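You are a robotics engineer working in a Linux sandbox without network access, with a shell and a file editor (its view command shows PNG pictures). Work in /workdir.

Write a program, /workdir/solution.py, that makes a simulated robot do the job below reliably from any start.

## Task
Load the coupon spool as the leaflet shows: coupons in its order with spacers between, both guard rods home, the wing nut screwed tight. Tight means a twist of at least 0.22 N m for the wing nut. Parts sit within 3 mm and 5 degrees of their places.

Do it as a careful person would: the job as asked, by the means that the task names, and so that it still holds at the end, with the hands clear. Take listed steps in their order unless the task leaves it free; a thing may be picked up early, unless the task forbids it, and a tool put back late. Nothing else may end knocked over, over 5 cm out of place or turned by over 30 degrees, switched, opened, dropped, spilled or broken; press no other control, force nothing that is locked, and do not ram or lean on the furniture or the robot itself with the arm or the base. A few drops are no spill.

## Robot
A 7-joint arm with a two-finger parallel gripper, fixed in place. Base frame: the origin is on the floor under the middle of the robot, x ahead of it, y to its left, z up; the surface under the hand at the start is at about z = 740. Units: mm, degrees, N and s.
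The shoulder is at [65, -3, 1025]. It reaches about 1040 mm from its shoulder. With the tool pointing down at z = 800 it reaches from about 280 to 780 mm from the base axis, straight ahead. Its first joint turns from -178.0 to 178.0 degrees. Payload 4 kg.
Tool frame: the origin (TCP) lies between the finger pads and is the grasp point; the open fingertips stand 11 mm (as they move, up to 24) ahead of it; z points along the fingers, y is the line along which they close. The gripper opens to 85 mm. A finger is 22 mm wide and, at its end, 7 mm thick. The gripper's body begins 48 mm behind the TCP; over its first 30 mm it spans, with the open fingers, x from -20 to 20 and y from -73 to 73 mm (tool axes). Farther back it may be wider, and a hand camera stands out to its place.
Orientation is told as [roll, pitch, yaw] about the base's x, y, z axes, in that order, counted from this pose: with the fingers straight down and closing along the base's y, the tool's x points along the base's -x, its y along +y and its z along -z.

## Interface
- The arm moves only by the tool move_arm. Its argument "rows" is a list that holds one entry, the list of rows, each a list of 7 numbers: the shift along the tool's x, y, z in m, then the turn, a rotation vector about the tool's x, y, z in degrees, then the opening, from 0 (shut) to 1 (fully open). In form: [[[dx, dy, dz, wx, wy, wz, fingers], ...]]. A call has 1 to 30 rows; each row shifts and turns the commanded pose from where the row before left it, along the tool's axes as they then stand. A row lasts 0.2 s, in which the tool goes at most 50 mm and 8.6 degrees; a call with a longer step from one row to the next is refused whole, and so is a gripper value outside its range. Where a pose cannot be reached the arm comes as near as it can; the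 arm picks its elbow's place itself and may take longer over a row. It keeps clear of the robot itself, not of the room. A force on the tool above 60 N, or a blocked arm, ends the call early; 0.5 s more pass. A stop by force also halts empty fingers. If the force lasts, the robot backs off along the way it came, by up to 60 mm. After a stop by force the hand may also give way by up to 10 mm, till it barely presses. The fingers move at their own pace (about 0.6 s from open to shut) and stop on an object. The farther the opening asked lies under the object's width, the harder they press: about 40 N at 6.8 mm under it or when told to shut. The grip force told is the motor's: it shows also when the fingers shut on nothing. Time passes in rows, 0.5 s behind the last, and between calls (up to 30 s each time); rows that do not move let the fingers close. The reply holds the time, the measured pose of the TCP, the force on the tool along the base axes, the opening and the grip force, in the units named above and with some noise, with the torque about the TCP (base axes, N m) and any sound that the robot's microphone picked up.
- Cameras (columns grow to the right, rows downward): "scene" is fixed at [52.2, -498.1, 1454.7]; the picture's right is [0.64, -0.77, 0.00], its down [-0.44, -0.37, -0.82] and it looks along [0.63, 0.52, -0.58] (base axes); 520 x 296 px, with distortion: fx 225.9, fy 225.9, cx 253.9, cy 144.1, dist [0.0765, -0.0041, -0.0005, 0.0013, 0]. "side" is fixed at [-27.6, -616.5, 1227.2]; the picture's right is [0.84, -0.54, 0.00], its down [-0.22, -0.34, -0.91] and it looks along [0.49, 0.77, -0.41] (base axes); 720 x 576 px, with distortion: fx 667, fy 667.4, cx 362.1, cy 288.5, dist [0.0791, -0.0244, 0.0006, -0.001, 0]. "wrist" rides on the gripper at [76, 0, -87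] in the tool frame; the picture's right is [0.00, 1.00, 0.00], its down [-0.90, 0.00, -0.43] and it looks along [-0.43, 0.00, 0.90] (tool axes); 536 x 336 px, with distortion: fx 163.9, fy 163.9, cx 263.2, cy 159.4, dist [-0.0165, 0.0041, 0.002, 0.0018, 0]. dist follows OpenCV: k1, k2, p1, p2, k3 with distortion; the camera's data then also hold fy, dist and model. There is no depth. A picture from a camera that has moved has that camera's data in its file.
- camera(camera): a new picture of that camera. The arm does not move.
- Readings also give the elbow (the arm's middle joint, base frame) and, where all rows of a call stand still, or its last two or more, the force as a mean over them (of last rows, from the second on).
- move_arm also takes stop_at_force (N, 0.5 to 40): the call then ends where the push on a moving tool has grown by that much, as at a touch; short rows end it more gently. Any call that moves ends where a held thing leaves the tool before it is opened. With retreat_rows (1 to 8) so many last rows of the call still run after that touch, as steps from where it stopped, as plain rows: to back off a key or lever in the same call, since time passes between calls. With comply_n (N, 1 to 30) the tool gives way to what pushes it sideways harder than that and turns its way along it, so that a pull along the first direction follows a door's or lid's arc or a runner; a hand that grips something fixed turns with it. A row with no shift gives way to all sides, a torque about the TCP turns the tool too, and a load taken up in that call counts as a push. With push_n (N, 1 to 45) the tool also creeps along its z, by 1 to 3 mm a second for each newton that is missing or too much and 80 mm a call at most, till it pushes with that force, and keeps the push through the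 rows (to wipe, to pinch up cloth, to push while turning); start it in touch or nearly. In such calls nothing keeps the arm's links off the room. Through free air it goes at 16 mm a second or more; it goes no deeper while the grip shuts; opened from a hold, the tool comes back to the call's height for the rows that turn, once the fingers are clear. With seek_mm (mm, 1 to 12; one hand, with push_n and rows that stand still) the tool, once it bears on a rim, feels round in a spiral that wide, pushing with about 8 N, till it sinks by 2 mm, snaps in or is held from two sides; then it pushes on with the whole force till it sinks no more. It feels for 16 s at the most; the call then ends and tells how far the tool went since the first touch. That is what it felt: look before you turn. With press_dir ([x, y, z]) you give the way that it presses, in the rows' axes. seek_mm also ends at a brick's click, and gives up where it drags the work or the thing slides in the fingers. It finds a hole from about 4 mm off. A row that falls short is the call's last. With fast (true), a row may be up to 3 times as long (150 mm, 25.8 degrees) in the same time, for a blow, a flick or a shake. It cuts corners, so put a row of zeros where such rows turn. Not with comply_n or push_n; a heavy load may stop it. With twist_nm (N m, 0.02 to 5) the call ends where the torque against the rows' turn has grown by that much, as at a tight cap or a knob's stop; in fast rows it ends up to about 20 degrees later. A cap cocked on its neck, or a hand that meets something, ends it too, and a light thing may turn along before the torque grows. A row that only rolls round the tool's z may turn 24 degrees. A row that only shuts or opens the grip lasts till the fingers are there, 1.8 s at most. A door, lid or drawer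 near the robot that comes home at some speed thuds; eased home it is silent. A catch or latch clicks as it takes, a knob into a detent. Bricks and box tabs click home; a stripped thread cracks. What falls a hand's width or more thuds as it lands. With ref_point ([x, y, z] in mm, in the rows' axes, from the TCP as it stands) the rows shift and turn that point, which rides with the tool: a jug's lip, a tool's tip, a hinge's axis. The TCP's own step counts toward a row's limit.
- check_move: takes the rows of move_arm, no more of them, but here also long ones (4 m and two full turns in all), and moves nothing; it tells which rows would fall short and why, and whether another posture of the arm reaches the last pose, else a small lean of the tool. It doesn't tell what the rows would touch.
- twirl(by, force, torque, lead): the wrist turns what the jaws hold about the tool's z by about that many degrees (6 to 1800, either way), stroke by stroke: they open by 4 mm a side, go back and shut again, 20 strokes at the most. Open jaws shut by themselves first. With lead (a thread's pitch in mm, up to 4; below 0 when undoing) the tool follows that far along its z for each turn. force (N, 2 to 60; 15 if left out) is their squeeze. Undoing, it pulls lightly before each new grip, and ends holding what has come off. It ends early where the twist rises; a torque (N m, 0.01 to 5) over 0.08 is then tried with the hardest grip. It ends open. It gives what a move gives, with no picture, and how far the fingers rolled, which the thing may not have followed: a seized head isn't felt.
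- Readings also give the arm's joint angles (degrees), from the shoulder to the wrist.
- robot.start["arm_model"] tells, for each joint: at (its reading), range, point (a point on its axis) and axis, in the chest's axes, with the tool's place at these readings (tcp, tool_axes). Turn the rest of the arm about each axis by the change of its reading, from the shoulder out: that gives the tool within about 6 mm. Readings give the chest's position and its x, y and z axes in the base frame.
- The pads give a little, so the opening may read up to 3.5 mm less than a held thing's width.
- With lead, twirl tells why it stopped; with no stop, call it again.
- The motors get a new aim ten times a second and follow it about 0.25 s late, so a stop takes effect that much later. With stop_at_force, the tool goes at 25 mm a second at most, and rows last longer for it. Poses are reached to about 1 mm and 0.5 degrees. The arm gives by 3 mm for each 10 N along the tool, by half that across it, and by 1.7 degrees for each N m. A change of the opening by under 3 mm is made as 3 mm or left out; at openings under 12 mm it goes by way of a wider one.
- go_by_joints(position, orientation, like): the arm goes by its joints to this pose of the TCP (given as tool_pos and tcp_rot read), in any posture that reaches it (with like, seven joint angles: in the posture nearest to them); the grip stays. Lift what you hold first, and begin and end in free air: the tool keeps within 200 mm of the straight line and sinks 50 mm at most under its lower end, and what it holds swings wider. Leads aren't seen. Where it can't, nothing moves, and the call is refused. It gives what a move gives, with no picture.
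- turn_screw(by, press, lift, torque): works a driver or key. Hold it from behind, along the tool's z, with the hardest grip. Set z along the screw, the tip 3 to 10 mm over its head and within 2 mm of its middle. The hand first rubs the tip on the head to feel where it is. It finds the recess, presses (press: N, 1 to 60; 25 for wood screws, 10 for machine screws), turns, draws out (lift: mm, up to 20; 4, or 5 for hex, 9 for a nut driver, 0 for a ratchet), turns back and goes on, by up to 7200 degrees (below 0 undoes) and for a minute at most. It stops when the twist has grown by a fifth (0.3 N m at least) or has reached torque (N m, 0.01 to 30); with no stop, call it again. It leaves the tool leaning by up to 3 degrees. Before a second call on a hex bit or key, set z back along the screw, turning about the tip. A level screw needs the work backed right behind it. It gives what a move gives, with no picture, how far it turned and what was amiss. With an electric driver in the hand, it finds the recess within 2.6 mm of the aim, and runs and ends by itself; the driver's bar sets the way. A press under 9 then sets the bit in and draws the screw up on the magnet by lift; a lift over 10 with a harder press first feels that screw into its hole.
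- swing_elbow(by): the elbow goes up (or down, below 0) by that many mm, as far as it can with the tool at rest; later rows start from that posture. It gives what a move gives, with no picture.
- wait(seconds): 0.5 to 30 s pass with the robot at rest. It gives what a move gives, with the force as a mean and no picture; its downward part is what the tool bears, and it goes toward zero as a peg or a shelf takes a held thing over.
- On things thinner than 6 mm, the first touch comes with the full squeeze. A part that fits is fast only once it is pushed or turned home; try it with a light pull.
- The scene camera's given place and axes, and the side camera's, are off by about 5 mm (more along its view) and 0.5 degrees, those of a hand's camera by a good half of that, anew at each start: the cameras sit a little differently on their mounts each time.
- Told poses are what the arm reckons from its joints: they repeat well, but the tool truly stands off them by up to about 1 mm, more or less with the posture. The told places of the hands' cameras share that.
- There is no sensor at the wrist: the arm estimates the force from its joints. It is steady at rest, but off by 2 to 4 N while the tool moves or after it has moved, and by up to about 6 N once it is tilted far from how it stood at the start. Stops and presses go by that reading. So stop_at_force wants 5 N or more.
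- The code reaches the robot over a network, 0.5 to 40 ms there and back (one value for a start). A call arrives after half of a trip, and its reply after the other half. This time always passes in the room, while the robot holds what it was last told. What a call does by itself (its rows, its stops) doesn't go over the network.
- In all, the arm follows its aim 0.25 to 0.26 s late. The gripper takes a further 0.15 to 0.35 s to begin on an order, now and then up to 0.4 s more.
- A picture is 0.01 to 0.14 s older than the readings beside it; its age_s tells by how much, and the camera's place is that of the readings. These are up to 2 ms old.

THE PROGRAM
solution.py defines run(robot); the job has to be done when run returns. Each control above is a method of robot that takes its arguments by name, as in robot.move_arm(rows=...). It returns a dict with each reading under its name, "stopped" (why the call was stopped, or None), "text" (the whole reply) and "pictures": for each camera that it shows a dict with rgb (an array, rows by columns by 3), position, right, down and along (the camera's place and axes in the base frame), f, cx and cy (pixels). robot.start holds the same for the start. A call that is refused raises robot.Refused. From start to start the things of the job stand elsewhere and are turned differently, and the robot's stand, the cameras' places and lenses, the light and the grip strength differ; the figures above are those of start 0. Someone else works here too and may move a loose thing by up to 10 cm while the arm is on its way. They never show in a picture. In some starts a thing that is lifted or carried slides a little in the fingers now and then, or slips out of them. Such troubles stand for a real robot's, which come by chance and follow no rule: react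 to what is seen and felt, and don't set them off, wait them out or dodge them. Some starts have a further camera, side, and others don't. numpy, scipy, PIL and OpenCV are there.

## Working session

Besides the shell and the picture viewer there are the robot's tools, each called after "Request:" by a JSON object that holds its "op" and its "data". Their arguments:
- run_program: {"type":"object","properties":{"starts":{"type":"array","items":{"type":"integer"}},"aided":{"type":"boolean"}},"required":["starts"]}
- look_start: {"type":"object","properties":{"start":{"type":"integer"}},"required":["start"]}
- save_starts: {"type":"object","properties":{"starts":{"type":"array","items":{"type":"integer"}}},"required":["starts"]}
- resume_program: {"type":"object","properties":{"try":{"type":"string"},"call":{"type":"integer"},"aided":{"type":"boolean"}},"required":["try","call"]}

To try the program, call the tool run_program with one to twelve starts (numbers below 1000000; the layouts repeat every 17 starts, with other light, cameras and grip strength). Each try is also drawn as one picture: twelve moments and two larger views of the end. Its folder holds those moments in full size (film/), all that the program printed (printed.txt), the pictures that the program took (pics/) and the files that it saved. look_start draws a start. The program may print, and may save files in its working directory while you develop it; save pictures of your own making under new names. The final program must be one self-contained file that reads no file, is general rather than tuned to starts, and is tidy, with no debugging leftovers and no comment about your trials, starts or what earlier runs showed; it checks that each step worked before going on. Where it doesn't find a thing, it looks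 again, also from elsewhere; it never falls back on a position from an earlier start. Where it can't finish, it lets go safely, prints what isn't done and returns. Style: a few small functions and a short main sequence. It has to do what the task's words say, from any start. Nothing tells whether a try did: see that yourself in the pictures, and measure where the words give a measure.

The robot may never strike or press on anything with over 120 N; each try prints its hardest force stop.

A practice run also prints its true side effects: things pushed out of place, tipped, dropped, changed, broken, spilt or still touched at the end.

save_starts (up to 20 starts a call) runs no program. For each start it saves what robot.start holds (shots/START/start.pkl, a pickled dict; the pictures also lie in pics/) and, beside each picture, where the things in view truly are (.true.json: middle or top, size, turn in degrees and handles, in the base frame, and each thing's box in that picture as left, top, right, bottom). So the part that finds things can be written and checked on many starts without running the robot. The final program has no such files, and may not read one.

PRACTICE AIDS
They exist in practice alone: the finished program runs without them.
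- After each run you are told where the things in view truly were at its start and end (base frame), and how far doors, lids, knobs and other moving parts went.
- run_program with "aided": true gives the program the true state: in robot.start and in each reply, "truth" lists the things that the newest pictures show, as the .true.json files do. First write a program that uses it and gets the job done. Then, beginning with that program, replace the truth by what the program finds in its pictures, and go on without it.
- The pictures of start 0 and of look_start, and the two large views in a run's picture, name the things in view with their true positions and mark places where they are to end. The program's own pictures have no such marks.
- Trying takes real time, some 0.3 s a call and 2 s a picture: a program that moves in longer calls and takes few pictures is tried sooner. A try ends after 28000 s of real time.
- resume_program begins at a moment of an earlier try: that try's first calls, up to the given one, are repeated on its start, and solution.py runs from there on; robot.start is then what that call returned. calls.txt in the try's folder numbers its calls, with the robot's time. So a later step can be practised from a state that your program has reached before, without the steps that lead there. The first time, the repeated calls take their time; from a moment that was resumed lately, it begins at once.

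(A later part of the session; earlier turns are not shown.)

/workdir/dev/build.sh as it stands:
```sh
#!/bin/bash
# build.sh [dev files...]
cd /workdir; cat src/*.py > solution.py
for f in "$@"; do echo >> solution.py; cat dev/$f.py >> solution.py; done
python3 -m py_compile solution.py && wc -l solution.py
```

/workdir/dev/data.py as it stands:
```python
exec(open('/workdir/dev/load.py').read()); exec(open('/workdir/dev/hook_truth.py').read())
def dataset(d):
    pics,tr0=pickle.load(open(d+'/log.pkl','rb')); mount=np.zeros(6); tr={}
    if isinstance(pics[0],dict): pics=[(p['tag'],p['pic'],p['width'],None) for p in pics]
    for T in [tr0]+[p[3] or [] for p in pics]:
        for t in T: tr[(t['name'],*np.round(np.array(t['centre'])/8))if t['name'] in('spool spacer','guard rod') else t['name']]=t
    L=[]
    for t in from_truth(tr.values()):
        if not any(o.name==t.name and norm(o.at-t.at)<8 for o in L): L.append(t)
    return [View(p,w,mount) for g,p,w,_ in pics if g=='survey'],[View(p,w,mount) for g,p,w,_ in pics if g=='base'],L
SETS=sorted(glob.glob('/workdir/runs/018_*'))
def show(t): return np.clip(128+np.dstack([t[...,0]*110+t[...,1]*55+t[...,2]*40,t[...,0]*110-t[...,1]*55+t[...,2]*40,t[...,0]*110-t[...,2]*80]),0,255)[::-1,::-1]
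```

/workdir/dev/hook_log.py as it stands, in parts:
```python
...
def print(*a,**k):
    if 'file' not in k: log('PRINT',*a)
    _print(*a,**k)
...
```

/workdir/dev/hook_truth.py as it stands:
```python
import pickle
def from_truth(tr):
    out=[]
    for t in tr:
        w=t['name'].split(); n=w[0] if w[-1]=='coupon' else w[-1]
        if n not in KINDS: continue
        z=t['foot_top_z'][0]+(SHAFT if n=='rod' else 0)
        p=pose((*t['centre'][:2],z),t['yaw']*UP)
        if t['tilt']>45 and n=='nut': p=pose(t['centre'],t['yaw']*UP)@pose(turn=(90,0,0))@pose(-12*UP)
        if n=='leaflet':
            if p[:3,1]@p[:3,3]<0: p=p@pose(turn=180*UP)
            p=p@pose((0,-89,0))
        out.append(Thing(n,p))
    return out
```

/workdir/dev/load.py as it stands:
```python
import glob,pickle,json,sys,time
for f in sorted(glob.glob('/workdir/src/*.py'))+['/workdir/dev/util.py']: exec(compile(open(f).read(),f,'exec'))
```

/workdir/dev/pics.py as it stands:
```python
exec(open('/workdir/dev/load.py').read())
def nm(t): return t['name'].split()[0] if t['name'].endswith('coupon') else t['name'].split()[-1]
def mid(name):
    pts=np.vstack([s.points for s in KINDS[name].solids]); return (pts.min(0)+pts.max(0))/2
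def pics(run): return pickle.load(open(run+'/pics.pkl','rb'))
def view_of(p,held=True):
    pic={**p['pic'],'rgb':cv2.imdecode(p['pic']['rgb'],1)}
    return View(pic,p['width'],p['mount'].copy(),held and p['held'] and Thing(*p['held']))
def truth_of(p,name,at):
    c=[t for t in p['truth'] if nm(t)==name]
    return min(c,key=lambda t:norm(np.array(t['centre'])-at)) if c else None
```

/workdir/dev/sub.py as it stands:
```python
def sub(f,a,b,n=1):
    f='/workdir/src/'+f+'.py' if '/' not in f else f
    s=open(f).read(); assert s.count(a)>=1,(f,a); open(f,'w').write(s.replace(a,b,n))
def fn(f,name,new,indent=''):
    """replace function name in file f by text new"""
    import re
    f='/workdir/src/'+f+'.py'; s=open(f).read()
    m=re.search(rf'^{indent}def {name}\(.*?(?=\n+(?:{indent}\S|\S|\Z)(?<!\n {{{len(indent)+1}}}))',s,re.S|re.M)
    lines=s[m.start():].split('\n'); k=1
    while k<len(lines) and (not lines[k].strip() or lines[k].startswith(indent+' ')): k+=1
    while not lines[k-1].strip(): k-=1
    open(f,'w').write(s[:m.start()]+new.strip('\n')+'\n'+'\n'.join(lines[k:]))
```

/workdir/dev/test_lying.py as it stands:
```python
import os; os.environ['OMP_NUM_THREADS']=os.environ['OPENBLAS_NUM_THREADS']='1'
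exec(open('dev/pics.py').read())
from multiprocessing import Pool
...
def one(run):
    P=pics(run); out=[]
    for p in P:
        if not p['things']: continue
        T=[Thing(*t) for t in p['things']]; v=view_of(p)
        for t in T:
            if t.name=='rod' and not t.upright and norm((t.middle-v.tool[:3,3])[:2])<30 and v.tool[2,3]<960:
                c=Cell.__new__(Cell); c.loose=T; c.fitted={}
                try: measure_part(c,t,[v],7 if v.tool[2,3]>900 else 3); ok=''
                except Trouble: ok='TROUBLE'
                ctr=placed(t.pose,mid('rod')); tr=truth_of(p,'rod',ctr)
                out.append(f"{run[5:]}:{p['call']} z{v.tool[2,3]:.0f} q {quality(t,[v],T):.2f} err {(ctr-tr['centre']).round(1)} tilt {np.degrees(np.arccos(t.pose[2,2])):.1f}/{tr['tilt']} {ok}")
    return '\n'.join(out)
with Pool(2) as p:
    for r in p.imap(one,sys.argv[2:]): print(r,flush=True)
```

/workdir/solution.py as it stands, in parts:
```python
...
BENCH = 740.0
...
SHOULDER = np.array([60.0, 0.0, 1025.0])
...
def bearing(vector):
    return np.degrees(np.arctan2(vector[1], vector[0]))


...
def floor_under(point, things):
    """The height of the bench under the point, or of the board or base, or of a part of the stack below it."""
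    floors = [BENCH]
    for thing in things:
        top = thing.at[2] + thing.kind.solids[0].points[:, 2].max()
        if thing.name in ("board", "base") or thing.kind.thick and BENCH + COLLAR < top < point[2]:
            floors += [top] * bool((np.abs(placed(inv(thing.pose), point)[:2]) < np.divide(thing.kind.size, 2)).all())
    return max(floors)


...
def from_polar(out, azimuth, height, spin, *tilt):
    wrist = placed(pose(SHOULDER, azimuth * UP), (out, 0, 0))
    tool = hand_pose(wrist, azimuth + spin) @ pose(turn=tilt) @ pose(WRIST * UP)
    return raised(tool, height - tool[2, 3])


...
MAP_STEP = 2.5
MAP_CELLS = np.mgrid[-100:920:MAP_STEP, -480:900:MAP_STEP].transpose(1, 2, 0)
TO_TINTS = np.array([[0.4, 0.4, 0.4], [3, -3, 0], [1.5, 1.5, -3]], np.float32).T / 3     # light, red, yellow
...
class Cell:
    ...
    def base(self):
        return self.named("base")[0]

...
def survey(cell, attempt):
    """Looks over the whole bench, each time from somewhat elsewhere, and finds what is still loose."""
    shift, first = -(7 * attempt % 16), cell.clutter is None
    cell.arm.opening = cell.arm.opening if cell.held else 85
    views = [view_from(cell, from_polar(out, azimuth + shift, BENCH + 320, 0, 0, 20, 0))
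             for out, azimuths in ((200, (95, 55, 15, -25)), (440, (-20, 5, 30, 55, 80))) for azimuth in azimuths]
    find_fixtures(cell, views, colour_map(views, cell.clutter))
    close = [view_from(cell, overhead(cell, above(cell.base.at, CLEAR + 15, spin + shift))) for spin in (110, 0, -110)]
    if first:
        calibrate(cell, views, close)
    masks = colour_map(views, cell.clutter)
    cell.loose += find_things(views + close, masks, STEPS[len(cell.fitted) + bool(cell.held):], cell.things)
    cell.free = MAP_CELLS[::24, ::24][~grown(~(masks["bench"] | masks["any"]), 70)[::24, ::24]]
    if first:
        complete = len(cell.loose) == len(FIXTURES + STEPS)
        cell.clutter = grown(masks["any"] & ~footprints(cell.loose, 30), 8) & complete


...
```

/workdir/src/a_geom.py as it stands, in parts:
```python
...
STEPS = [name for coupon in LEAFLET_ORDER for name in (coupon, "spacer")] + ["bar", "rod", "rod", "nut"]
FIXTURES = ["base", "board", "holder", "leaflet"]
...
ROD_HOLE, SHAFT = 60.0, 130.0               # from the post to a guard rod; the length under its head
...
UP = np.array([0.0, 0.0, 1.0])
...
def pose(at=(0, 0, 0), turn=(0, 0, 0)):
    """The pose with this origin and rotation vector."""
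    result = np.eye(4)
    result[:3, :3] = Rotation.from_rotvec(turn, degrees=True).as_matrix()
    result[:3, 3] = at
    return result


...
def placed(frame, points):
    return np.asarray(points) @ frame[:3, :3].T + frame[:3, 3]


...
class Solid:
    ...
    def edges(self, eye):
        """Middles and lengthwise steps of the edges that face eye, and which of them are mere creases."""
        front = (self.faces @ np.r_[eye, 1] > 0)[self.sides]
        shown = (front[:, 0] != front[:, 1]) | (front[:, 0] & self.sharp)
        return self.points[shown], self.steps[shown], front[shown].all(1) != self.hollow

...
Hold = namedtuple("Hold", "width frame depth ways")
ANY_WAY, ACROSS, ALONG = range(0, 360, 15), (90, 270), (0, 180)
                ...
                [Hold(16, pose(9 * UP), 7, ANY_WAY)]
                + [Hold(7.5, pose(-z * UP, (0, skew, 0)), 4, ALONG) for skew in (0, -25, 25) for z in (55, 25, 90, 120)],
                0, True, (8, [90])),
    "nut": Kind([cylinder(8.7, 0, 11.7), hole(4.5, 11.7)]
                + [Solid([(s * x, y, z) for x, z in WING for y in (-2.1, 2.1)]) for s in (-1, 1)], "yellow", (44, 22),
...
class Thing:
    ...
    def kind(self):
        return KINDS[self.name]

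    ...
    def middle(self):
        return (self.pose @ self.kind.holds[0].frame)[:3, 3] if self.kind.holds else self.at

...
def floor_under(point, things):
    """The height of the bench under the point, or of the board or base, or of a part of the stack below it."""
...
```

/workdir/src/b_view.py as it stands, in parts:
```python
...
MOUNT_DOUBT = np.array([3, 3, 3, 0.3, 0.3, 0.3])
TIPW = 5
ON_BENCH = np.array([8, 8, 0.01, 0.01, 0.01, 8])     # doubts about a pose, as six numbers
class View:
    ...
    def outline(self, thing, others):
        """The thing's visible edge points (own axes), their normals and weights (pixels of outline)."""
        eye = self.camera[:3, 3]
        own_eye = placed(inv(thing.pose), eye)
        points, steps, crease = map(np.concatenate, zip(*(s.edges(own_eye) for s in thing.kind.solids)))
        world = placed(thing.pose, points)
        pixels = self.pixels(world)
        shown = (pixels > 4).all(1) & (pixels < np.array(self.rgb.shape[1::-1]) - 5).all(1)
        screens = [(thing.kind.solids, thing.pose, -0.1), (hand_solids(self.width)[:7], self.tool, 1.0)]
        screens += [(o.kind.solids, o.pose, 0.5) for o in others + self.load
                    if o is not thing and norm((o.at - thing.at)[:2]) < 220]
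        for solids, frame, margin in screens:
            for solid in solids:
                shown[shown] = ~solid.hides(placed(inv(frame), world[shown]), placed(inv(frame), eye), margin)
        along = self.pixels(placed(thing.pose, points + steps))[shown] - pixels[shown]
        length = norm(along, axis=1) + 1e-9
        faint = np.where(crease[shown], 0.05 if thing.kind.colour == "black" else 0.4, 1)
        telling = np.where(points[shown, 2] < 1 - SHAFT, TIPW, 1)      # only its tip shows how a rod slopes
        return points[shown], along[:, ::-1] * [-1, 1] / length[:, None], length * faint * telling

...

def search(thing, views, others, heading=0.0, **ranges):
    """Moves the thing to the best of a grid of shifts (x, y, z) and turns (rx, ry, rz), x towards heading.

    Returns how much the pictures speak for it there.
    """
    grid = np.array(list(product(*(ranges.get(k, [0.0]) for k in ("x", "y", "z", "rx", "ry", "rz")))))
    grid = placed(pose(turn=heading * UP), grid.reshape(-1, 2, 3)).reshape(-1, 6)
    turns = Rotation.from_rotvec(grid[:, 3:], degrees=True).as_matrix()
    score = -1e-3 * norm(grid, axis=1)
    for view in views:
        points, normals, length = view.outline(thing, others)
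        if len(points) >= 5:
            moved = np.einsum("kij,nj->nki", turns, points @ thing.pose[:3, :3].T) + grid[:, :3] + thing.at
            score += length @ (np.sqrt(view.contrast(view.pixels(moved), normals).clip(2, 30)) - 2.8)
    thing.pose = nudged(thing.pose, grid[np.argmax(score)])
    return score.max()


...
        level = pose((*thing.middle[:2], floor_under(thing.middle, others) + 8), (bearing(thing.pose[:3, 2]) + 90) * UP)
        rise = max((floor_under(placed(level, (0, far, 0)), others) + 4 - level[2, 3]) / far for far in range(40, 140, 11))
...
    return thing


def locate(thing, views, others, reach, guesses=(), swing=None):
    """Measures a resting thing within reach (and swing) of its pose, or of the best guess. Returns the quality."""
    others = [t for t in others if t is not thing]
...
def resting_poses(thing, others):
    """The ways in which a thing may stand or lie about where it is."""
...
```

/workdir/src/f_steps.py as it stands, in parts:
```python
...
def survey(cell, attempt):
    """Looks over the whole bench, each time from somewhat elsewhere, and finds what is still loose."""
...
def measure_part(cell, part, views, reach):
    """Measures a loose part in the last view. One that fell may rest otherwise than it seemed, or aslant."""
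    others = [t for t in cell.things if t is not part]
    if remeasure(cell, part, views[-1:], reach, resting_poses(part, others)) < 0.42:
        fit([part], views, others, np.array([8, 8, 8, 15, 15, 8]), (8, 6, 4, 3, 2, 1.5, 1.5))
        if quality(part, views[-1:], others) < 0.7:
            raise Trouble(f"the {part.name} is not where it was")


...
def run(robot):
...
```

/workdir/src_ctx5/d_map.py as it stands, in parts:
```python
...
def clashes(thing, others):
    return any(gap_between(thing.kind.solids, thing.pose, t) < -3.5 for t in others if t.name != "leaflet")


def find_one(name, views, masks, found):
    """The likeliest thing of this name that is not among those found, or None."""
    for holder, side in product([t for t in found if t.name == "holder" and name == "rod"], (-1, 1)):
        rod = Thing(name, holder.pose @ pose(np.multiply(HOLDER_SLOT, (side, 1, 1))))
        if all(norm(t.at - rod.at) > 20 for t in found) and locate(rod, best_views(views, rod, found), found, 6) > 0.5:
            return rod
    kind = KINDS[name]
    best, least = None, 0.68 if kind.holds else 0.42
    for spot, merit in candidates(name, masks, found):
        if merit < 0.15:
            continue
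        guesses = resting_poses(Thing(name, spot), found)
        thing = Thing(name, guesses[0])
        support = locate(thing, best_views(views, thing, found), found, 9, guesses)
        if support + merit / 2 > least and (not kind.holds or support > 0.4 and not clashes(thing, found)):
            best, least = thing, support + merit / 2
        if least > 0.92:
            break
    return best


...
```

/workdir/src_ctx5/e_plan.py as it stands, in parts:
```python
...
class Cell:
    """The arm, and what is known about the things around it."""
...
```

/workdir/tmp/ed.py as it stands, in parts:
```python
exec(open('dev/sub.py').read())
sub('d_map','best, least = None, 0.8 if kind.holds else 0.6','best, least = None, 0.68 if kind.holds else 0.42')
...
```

View /workdir/tmp/a.png

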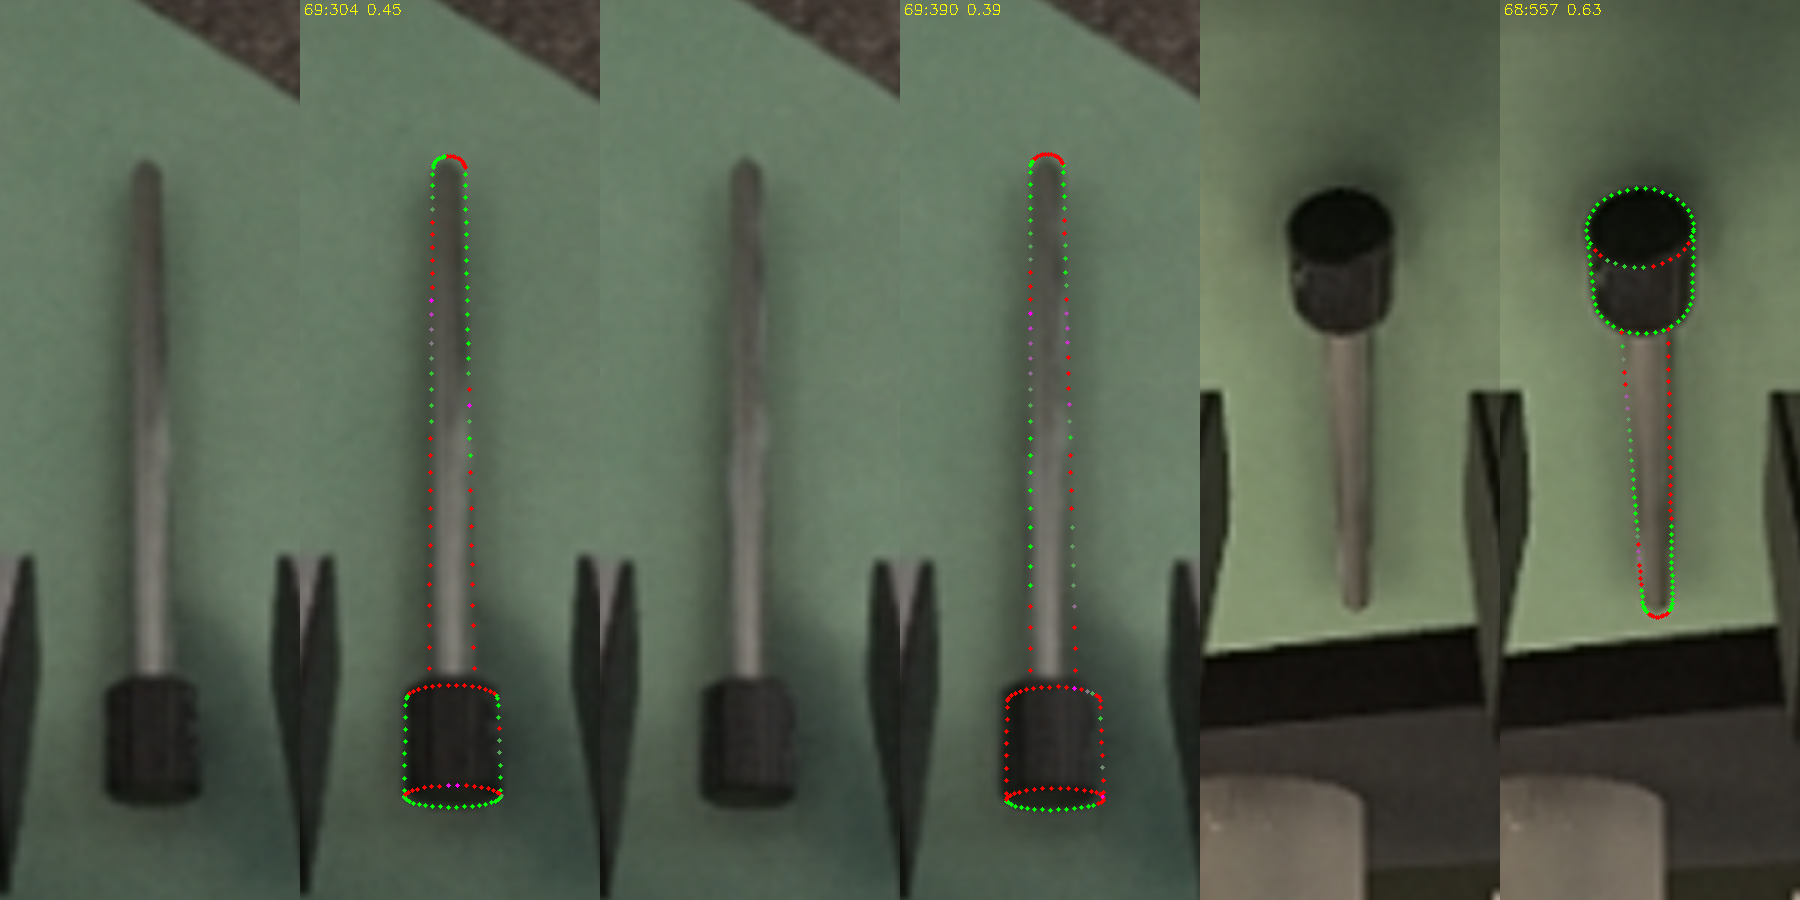

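```bash
cd /workdir && python3 - <<'E'
exec(open('dev/sub.py').read())
sub('b_view','np.where(points[shown, 2] < 1 - SHAFT, TIPW, 1)','np.select([points[shown, 2] < 1 - SHAFT, points[shown, 2] < -1], TIPW, 1)')
sub('b_view','TIPW = 5','TIPW = (5, 1)')
for f in('dev/test_lying.py','dev/test_held.py'): sub(f,'TIPW=float(sys.argv[1])','TIPW=eval(sys.argv[1])')
E
R="runs/034_* runs/031_start67 runs/031_start68"
for w in 5,1 3,0.5 1.5,0.3 1,0.15; do echo $w; python3 dev/test_lying.py $w $R | awk '{printf "%s%s ", $4, ($NF=="TROUBLE"?"T":"")} END {print ""}';  python3 dev/test_lying.py $w $R | sed 's/.*err \[//; s/\].*//' | awk '{printf "%.1f ", sqrt($1*$1+$2*$2)} END {print ""}'; python3 dev/test_held.py $w runs/034_* runs/035_* runs/033_start{79,77,82} | sed 's/.*s  //' | tr '\n' '|'; echo; done
```

```text
5,1
0.65 0.60 0.67 0.45 0.68 0.55 0.72 0.53T 0.73 0.66 0.75 0.64 0.80 0.63 0.75 0.67 
1.5 1.2 0.7 0.5 0.8 2.9 0.7 0.3 0.5 0.4 1.9 2.1 1.1 1.4 0.7 1.3 
2.2  0.3  0.1  2.2|0.2  0.2  2.2  0.0|0.1  0.1  0.1  0.1|0.2  0.3  0.1  0.4|0.5  0.3  0.0  0.4|0.4  0.3  0.1  0.1|0.8  0.4  0.1  0.7|0.2  0.2  0.9  0.1|0.8  0.3  0.0  0.5|0.2  0.1  0.0  0.1|
3,0.5
0.68 0.65 0.67 0.51 0.73 0.61 0.73 0.45 0.77 0.72 0.76 0.73 0.82 0.72 0.75 0.76 
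1.2 1.2 0.4 0.3 0.8 2.9 0.9 0.7 0.4 0.4 1.9 2.2 1.2 1.4 0.6 1.3 
0.1  0.3  0.1  0.1|0.2  0.1  4.1  0.0|0.1  0.1  0.1  0.1|2.4  0.3  0.1  0.4|4.9  0.3  0.0  0.4|0.4  0.2  0.0  0.1|0.9  0.4  0.1  0.8|0.2  0.1  4.5  0.0|0.8  0.3  0.1  0.5|0.2  0.1  0.0  0.0|
1.5,0.3
0.74 0.68 0.68 0.57 0.78 0.66 0.78 0.47 0.74 0.80 0.82 0.82 0.86 0.79 0.81 0.82 
1.1 1.1 0.3 0.2 0.8 2.9 1.0 0.8 1.8 0.3 1.9 2.2 1.2 1.5 0.8 1.3 
0.1  0.3  0.1  0.1|0.2  0.1  5.3  0.0|0.1  0.1  0.2  0.2|4.0  0.3  0.1  0.4|6.8  0.3  0.0  0.4|0.4  0.1  0.0  23.7|0.1  0.4  0.1  0.8|0.2  0.0  4.9  0.0|0.9  0.3  0.1  0.5|0.2  0.0  8.2  0.0|
1,0.15
0.81 0.72 0.73 0.64 0.84 0.76 0.83 0.53 0.85 0.86 0.86 0.87 0.89 0.86 0.85 0.88 
1.0 1.1 0.2 0.2 0.8 3.5 1.1 0.8 0.4 0.4 1.8 2.2 1.2 1.5 0.8 1.3 
0.1  0.4  0.1  0.1|0.1  0.1  5.7  0.0|0.2  0.7  0.2  0.1|5.3  0.3  0.1  0.3|8.2  0.3  0.0  0.4|0.4  0.1  10.4  0.1|0.1  0.4  0.1  0.9|0.1  0.2  6.1  0.1|0.9  0.3  0.1  0.1|0.1  0.0  8.3  0.1|
```

```bash
cd /workdir && python3 - <<'E'
exec(open('dev/sub.py').read())
sub('b_view','np.select([points[shown, 2] < 1 - SHAFT, points[shown, 2] < -1], TIPW, 1)','np.where(points[shown, 2] < 1 - SHAFT, 5, 1)')
sub('b_view','TIPW = (5, 1)\n','')
sub('b_view','''def search(thing''','''def enough(name):
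    """The quality at which a thing counts as seen; a rod's shiny shaft has faint edges."""
    return 0.3 if name == "rod" else 0.42


def search(thing''')
sub('d_map','(not kind.holds or support > 0.4 and not clashes(thing, found))','(not kind.holds or support > enough(name) and not clashes(thing, found))')
sub('f_steps','resting_poses(part, others)) < 0.42:','resting_poses(part, others)) < enough(part.name):')
E
ls shots | head -40 | tr '\n' ' '; cat dev/mk_layouts.py | head -30; python3 - <<'E'
import glob,json,pickle,numpy as np
for s in range(17):
    T={}
    for f in glob.glob(f'/workdir/shots/{s}/pics/*.true.json'):
        d=json.load(open(f)); d=d if isinstance(d,list) else d.get('things',d)
        for t in d: T[(t['name'],tuple(t.get('centre',t.get('middle',[0]*3))))]=t
    st=pickle.load(open(f'/workdir/shots/{s}/start.pkl','rb'))
    P=[(n,np.array(c)) for n,c in T if any(k in n for k in('coupon','spacer','bar','rod','nut','base'))]
    az=[np.degrees(np.arctan2(c[1],c[0]-60)) for n,c in P]; r=[np.hypot(c[0]-60,c[1]) for n,c in P]
    b=[c for n,c in P if 'base' in n][0]; lf=[t for (n,c),t in T.items() if 'leaflet' in n]
    print(s,'az %.0f..%.0f r %.0f..%.0f'%(min(az),max(az),min(r),max(r)),'base az %.0f r %.0f'%(np.degrees(np.arctan2(b[1],b[0]-60)),np.hypot(b[0]-60,b[1])),'tool',st['tool_pos'],'az %.0f'%np.degrees(np.arctan2(st['tool_pos'][1],st['tool_pos'][0]-60)),st['tcp_rot'][2],'leaf',lf and lf[0].get('yaw'))
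E
```

```text
0 1 10 11 12 13 14 15 16 2 3 4 5 6 7 8 9 import os; os.environ['OMP_NUM_THREADS']=os.environ['OPENBLAS_NUM_THREADS']='1'
exec(open('dev/data.py').read())
from multiprocessing import Pool
def one(d):
    S,B,L=dataset(d); V=S+B
    F=find_things(S,colour_map(S),['base','board','leaflet','bar'])
    fit([t for t in F if t.name!='leaflet'],V,F,spans=(6,4,3,2,1.5,1.5,1.5),calibrate=True)
    F=find_things(S,colour_map(S),FIXTURES+STEPS)
    pickle.dump([(t.name,t.pose) for t in F],open(f'tmp/layout{int(d.split("start")[1])%17}.pkl','wb'))
    m=colour_map(S); pickle.dump(MAP_CELLS[::24, ::24][~grown(~(m['bench']|m['any']), 70)[::24, ::24]],open(f'tmp/free{int(d.split("start")[1])%17}.pkl','wb'))
    return d,len(F),[t.name for t in F if not t.upright]
with Pool(2) as p: print(p.map(one,SETS+sorted(glob.glob('runs/006_*'))))
0 az -30..49 r 235..634 base az 15 r 430 tool [282.4, 362.5, 1082.4] az 58 0.0 leaf []
1 az 11..73 r 409..745 base az 42 r 550 tool [280.8, 364.0, 997.8] az 59 0.0 leaf []
2 az -26..39 r 390..736 base az 2 r 574 tool [453.0, -79.5, 1054.8] az -11 -0.1 leaf []
3 az 21..91 r 286..649 base az 51 r 550 tool [424.0, 148.0, 1001.7] az 22 -0.1 leaf []
4 az 13..74 r 437..701 base az 38 r 636 tool [219.5, 404.5, 1075.9] az 68 0.1 leaf []
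5 az 16..81 r 403..745 base az 44 r 617 tool [28.0, 375.2, 1089.9] az 95 -0.1 leaf []
6 az -29..49 r 242..684 base az 24 r 428 tool [478.9, 127.8, 1007.1] az 17 0.0 leaf -86.0
7 az 29..79 r 393..791 base az 58 r 649 tool [200.2, 413.7, 1080.5] az 71 0.0 leaf []
8 az 9..78 r 354..706 base az 46 r 552 tool [452.0, 164.5, 1031.6] az 23 0.0 leaf []
9 az 7..75 r 402..705 base az 41 r 634 tool [459.9, -8.7, 1035.9] az -1 0.0 leaf []
10 az 12..84 r 317..623 base az 44 r 494 tool [363.4, 281.8, 1085.2] az 43 0.0 leaf []
11 az 12..83 r 326..601 base az 48 r 488 tool [182.0, 422.0, 1050.5] az 74 0.1 leaf []
12 az 20..79 r 447..750 base az 47 r 648 tool [429.3, 277.2, 1010.6] az 37 0.0 leaf []
13 az -45..38 r 258..623 base az -5 r 465 tool [395.5, 176.7, 1051.0] az 28 0.0 leaf []
14 az 11..79 r 363..702 base az 49 r 549 tool [39.8, 374.1, 1079.7] az 93 0.0 leaf []
15 az 14..79 r 368..714 base az 46 r 596 tool [543.5, -9.6, 1014.5] az -1 0.0 leaf []
16 az 14..83 r 366..745 base az 53 r 650 tool [270.7, 371.6, 1098.8] az 60 0.0 leaf []
```

```bash
cd /workdir && python3 - <<'E'
import glob,json,pickle,numpy as np
np.set_printoptions(precision=0,suppress=True)
for s in range(17):
    T={}
    for f in glob.glob(f'/workdir/shots/{s}/pics/*.true.json'):
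        d=json.load(open(f)); d=d if isinstance(d,list) else d.get('things',d)
        for t in d: T[(t['name'],tuple(t.get('centre',t.get('middle',[0]*3))))]=t
    st=pickle.load(open(f'/workdir/shots/{s}/start.pkl','rb'))
    P=np.array([c for n,c in T if any(k in n for k in('coupon','spacer','bar','rod','nut','base'))]); c=(P.min(0)+P.max(0))/2
    o=f'{s} centre {c[:2]} az {np.degrees(np.arctan2(c[1],c[0]-60)):.0f}'
    for k,p in st['pictures'].items():
        if k!='wrist':
            e,a=np.array(p['position']),np.array(p['along']); h=e+a*(740-e[2])/a[2]; o+=f' | {k} at {e} hits {h[:2]} az {np.degrees(np.arctan2(h[1],h[0]-60)):.0f}'
    print(o)
E
```

```text
0 centre [428. 108.] az 16 | scene at [  52. -498. 1455.] hits [824. 149.] az 11 | side at [ -28. -616. 1227.] hits [561. 299.] az 31
1 centre [508. 384.] az 41 | scene at [ 220.  648. 1294.] hits [147. 229.] az 69 | side at [-281.  783. 1144.] hits [710. 245.] az 21
2 centre [577.  63.] az 7 | scene at [ 221. -498. 1294.] hits [454.  53.] az 8 | side at [ -51. 1038. 1292.] hits [ 737. -207.] az -17
3 centre [354. 380.] az 52 | scene at [ 220.  648. 1454.] hits [313. 265.] az 46 | side at [-506.  478. 1048.] hits [861. 290.] az 20
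4 centre [464. 364.] az 42 | scene at [ 399.  648. 1454.] hits [166. 165.] az 57 | side at [ 542. -454. 1240.] hits [433. 583.] az 57
5 centre [422. 383.] az 47 | scene at [ 401. -647. 1295.] hits [867. 311.] az 21 | side at [ 698. -402. 1201.] hits [353. 633.] az 65
6 centre [432. 116.] az 17 | scene at [  50.  498. 1454.] hits [14. 73.] az 122 | side at [-304.  692. 1076.] hits [1134. -332.] az -17
7 centre [401. 476.] az 54 | scene at [ 401. -497. 1455.] hits [590. 396.] az 37 | side at [ 721. -331. 1048.] hits [-59. 965.] az 97
8 centre [443. 348.] az 42 | scene at [ 223. -648. 1456.] hits [1637.  503.] az 18 | side at [ 838. -320. 1269.] hits [261. 432.] az 65
9 centre [464. 332.] az 39 | scene at [  52.  499. 1454.] hits [527. 318.] az 34 | side at [-305.  666. 1223.] hits [605. 216.] az 22
10 centre [378. 301.] az 43 | scene at [  52.  648. 1454.] hits [572. 160.] az 17 | side at [-519.  323. 1077.] hits [944. 381.] az 23
11 centre [356. 334.] az 48 | scene at [ 400. -498. 1455.] hits [384. 209.] az 33 | side at [ 749. -446. 1110.] hits [109. 663.] az 86
12 centre [420. 452.] az 51 | scene at [  52.  651. 1454.] hits [ 684. 1007.] az 58 | side at [ 648. -356. 1154.] hits [330. 710.] az 69
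13 centre [433. -36.] az -6 | scene at [  52.  648. 1294.] hits [471. 225.] az 29 | side at [ -88. -729. 1110.] hits [716. 339.] az 27
14 centre [432. 386.] az 46 | scene at [ 398. -498. 1454.] hits [-78. 101.] az 144 | side at [-363.  714. 1171.] hits [629. 256.] az 24
15 centre [441. 392.] az 46 | scene at [  52.  649. 1454.] hits [459. 283.] az 35 | side at [-271.  798. 1205.] hits [566. 308.] az 31
16 centre [395. 428.] az 52 | scene at [ 218. -497. 1296.] hits [-307.  308.] az 140 | side at [-501.  264. 1090.] hits [996. 425.] az 24
```

```bash
cd /workdir && python3 - <<'E'
exec(open('dev/sub.py').read())
sub('d_map','np.mgrid[-100:920:MAP_STEP, -480:900:MAP_STEP]','np.mgrid[-100:920:MAP_STEP, -900:900:MAP_STEP]')
sub('f_steps','''    shift, first = -(7 * attempt % 16), cell.clutter is None
''','''    shift, first = -(7 * attempt % 16), cell.clutter is None
    side = -1 if cell.loose and bearing(cell.base.at - SHOULDER) < -15 else 1
''')
sub('f_steps','from_polar(out, azimuth + shift, BENCH','from_polar(out, side * (azimuth + shift), BENCH')
sub('a_geom','''or of the board or base, or of a part of the stack below it.''','''or of the fixture or the part of the stack that stands there.''')
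sub('a_geom','''if thing.name in ("board", "base") or thing.kind.thick''','''if thing.name in ("board", "base", "holder") or thing.kind.thick''')
sub('b_view','90 + np.degrees(rise)','90 + np.degrees(np.arctan(rise))')
E
dev/build.sh; awk 'length>120{print FILENAME": "FNR": "length}' src/*.py; python3 - <<'E'
import re,ast
s=open('/workdir/solution.py').read(); t=ast.parse(s)
names=set()
for n in ast.walk(t):
    if isinstance(n,(ast.FunctionDef,ast.ClassDef)): names.add(n.name)
    if isinstance(n,ast.Name) and isinstance(n.ctx,ast.Store): names.add(n.id)
    if isinstance(n,ast.Attribute) and isinstance(n.ctx,ast.Store): names.add(n.attr)
    if isinstance(n,ast.arg): names.add(n.arg)
print([n for n in names if len(re.findall(rf'\b{n}\b',s))<2])
F=[(n.end_lineno-n.lineno+1,n.name) for n in ast.walk(t) if isinstance(n,ast.FunctionDef)]
print(len(F),sorted(F)[::-1][:12])
E
cat dev/test_find.py; cat dev/data.py
```

```text
1348 solution.py
src/a_geom.py: 196: 121
src/b_view.py: 152: 123
['run']
137 [(27, 'plan_grip'), (25, 'plan_set_down'), (20, 'stroke'), (19, 'top_view'), (19, 'outline'), (19, 'fit_part'), (19, 'find_one'), (18, 'tighten'), (18, 'approach'), (17, 'survey'), (17, 'fit'), (16, 'search')]
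import os; os.environ['OMP_NUM_THREADS']=os.environ['OPENBLAS_NUM_THREADS']='1'
exec(open('dev/data.py').read())
from multiprocessing import Pool
cv2.setNumThreads(1)
_bo=likely_spots;_lo=locate;_f=find_one;LOG=[];OUT=[]
def likely_spots(*a):
    for p,m in _bo(*a): LOG.append(f'{m*100:.0f}'); yield p,m
def locate(t,*a):
    q=_lo(t,*a); LOG.append(f'q{q*100:.0f}'); return q
def find_one(n,*a):
    LOG.clear(); t=_f(n,*a); c=[l for l in L if l.name==n]; e='?' if t else '-'
    if c and t:
        l=min(c,key=lambda l:norm(l.at-t.at)); e=f'{norm(l.at-t.at):.0f}'
        if not t.kind.round and n!='board': e+=f'/{wrap(bearing(l.pose[:3,0])-bearing(t.pose[:3,0]),180):.0f}'
        if l.upright!=t.upright: e+='!'
    if len(LOG)>2 or not t or (c and norm(l.at-t.at)>3) or n in('leaflet','nut','holder') or '!' in e: OUT.append(f'{n[:3]} {",".join(LOG)} e{e}')
    return t
def one(d):
    global L
    S,B,L=dataset(d); t0=time.time(); V=S+B
    F=find_things(S,colour_map(S,None),['base','board','leaflet','bar']); F=[t for t in F if t.name!='leaflet']
    fit(F,V,F,spans=(6,4,3,2,1.5,1.5,1.5),calibrate=True); OUT.clear(); t1=time.time()
    F=find_things(V,colour_map(S,None),['base','board','holder','leaflet','bar']+list(LEAFLET_ORDER)+['spacer']*5+['rod']*2+['nut'])
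    return d[-2:]+' '+' | '.join(OUT)+f' {t1-t0:.0f}+{time.time()-t1:.0f}s '
with Pool(2) as p:
    for r in p.map(one,SETS+sorted(glob.glob('runs/006_*'))): print(r)
exec(open('/workdir/dev/load.py').read()); exec(open('/workdir/dev/hook_truth.py').read())
def dataset(d):
    pics,tr0=pickle.load(open(d+'/log.pkl','rb')); mount=np.zeros(6); tr={}
    if isinstance(pics[0],dict): pics=[(p['tag'],p['pic'],p['width'],None) for p in pics]
    for T in [tr0]+[p[3] or [] for p in pics]:
        for t in T: tr[(t['name'],*np.round(np.array(t['centre'])/8))if t['name'] in('spool spacer','guard rod') else t['name']]=t
    L=[]
    for t in from_truth(tr.values()):
        if not any(o.name==t.name and norm(o.at-t.at)<8 for o in L): L.append(t)
    return [View(p,w,mount) for g,p,w,_ in pics if g=='survey'],[View(p,w,mount) for g,p,w,_ in pics if g=='base'],L
SETS=sorted(glob.glob('/workdir/runs/018_*'))
def show(t): return np.clip(128+np.dstack([t[...,0]*110+t[...,1]*55+t[...,2]*40,t[...,0]*110-t[...,1]*55+t[...,2]*40,t[...,0]*110-t[...,2]*80]),0,255)[::-1,::-1]
```

```bash
cd /workdir && cat > dev/test_survey.py <<'E'
# the first survey of each run, offline
import os; os.environ['OMP_NUM_THREADS']=os.environ['OPENBLAS_NUM_THREADS']='1'
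exec(open('dev/pics.py').read())
from multiprocessing import Pool
cv2.setNumThreads(1)
def one(run):
    global view_from,overhead
    A=pics(run)[:12]; it=iter(A); t0=time.time()
    class R: start=dict(tool_pos=[300,300,1000],tcp_rot=[0,0,0],width=85)
    cell=Cell(R)
    def view_from(cell,tool):
        v=view_of(next(it)); v.mount=cell.mount; return v
    try: survey(cell,0)
    except Trouble as t: return f'{run} {t}'
    tr={(nm(u),tuple(u['centre'])) for p in A for u in p['truth']}; out=[]
    for t in cell.loose:
        c=[norm((placed(t.pose,mid(t.name))-x)[:2]) for n,x in tr if n==t.name]
        if c and min(c)>3 and t.name!='leaflet': out.append(f'{t.name} {min(c):.0f}')
    miss=list(FIXTURES+STEPS)
    for t in cell.loose: miss.remove(t.name)
    return f'{run[5:]} missing {miss} off {out} free {len(cell.free)} {time.time()-t0:.0f}s'
with Pool(2) as p:
    for r in p.imap(one,sys.argv[1:]): print(r,flush=True)
E
timeout 570 python3 dev/test_survey.py runs/033_* runs/028_* runs/030_* runs/031_*
```

```text
033_start69 missing [] off [] free 98 25s
033_start70 missing [] off [] free 114 25s
033_start76 missing [] off ['nut 3'] free 105 22s
033_start77 missing [] off [] free 94 22s
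033_start78 missing [] off [] free 111 25s
033_start79 missing [] off [] free 121 32s
033_start82 missing [] off [] free 105 28s
033_start83 missing [] off [] free 106 27s
028_start51 missing [] off ['scaled 4'] free 157 27s
028_start52 missing [] off [] free 98 27s
028_start53 missing [] off [] free 114 22s
028_start54 missing [] off ['rod 3'] free 122 21s
028_start55 missing [] off [] free 96 23s
028_start56 missing [] off [] free 100 21s
028_start57 missing [] off [] free 156 25s
028_start58 missing [] off [] free 114 26s
030_start61 missing [] off [] free 111 24s
030_start62 missing [] off [] free 122 27s
runs/030_start63 the pictures of the base do not agree
030_start64 missing [] off [] free 141 28s
031_start65 missing [] off [] free 104 25s
031_start66 missing [] off [] free 107 27s
031_start67 missing [] off [] free 111 25s
031_start68 missing [] off [] free 157 26s
```

```bash
cd /workdir && python3 - <<'E'
exec(open('dev/sub.py').read())
sub('a_geom','''                + [Hold(7.5, pose(-z * UP, (0, skew, 0)), 4, ALONG) for skew in (0, -25, 25) for z in (55, 25, 90, 120)],
''','''                + [Hold(7.5, pose(-z * UP, (0, skew, 0)), 4, ALONG)
                   for skew in (0, -25, 25) for z in (55, 25, 90, 120)],
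''')
fn('b_view','settled','''
def settled(thing, others):
    """The thing; a lying rod has sunk till its head and its shaft rest on what is under them."""
    if thing.name == "rod" and not thing.upright:
        height = floor_under(thing.middle, others) + thing.kind.lying[0]
        level = pose((*thing.middle[:2], height), (bearing(thing.pose[:3, 2]) + 90) * UP)
        rise = max(np.arctan2(floor_under(placed(level, (0, far, 0)), others) + 4 - height, far)
                   for far in range(40, 140, 11))
        thing.pose = level @ pose(turn=(90 + np.degrees(rise), 0, 0)) @ inv(thing.kind.holds[0].frame)
    return thing
''')
E
dev/build.sh hook_log
```

```text
1442 solution.py
```

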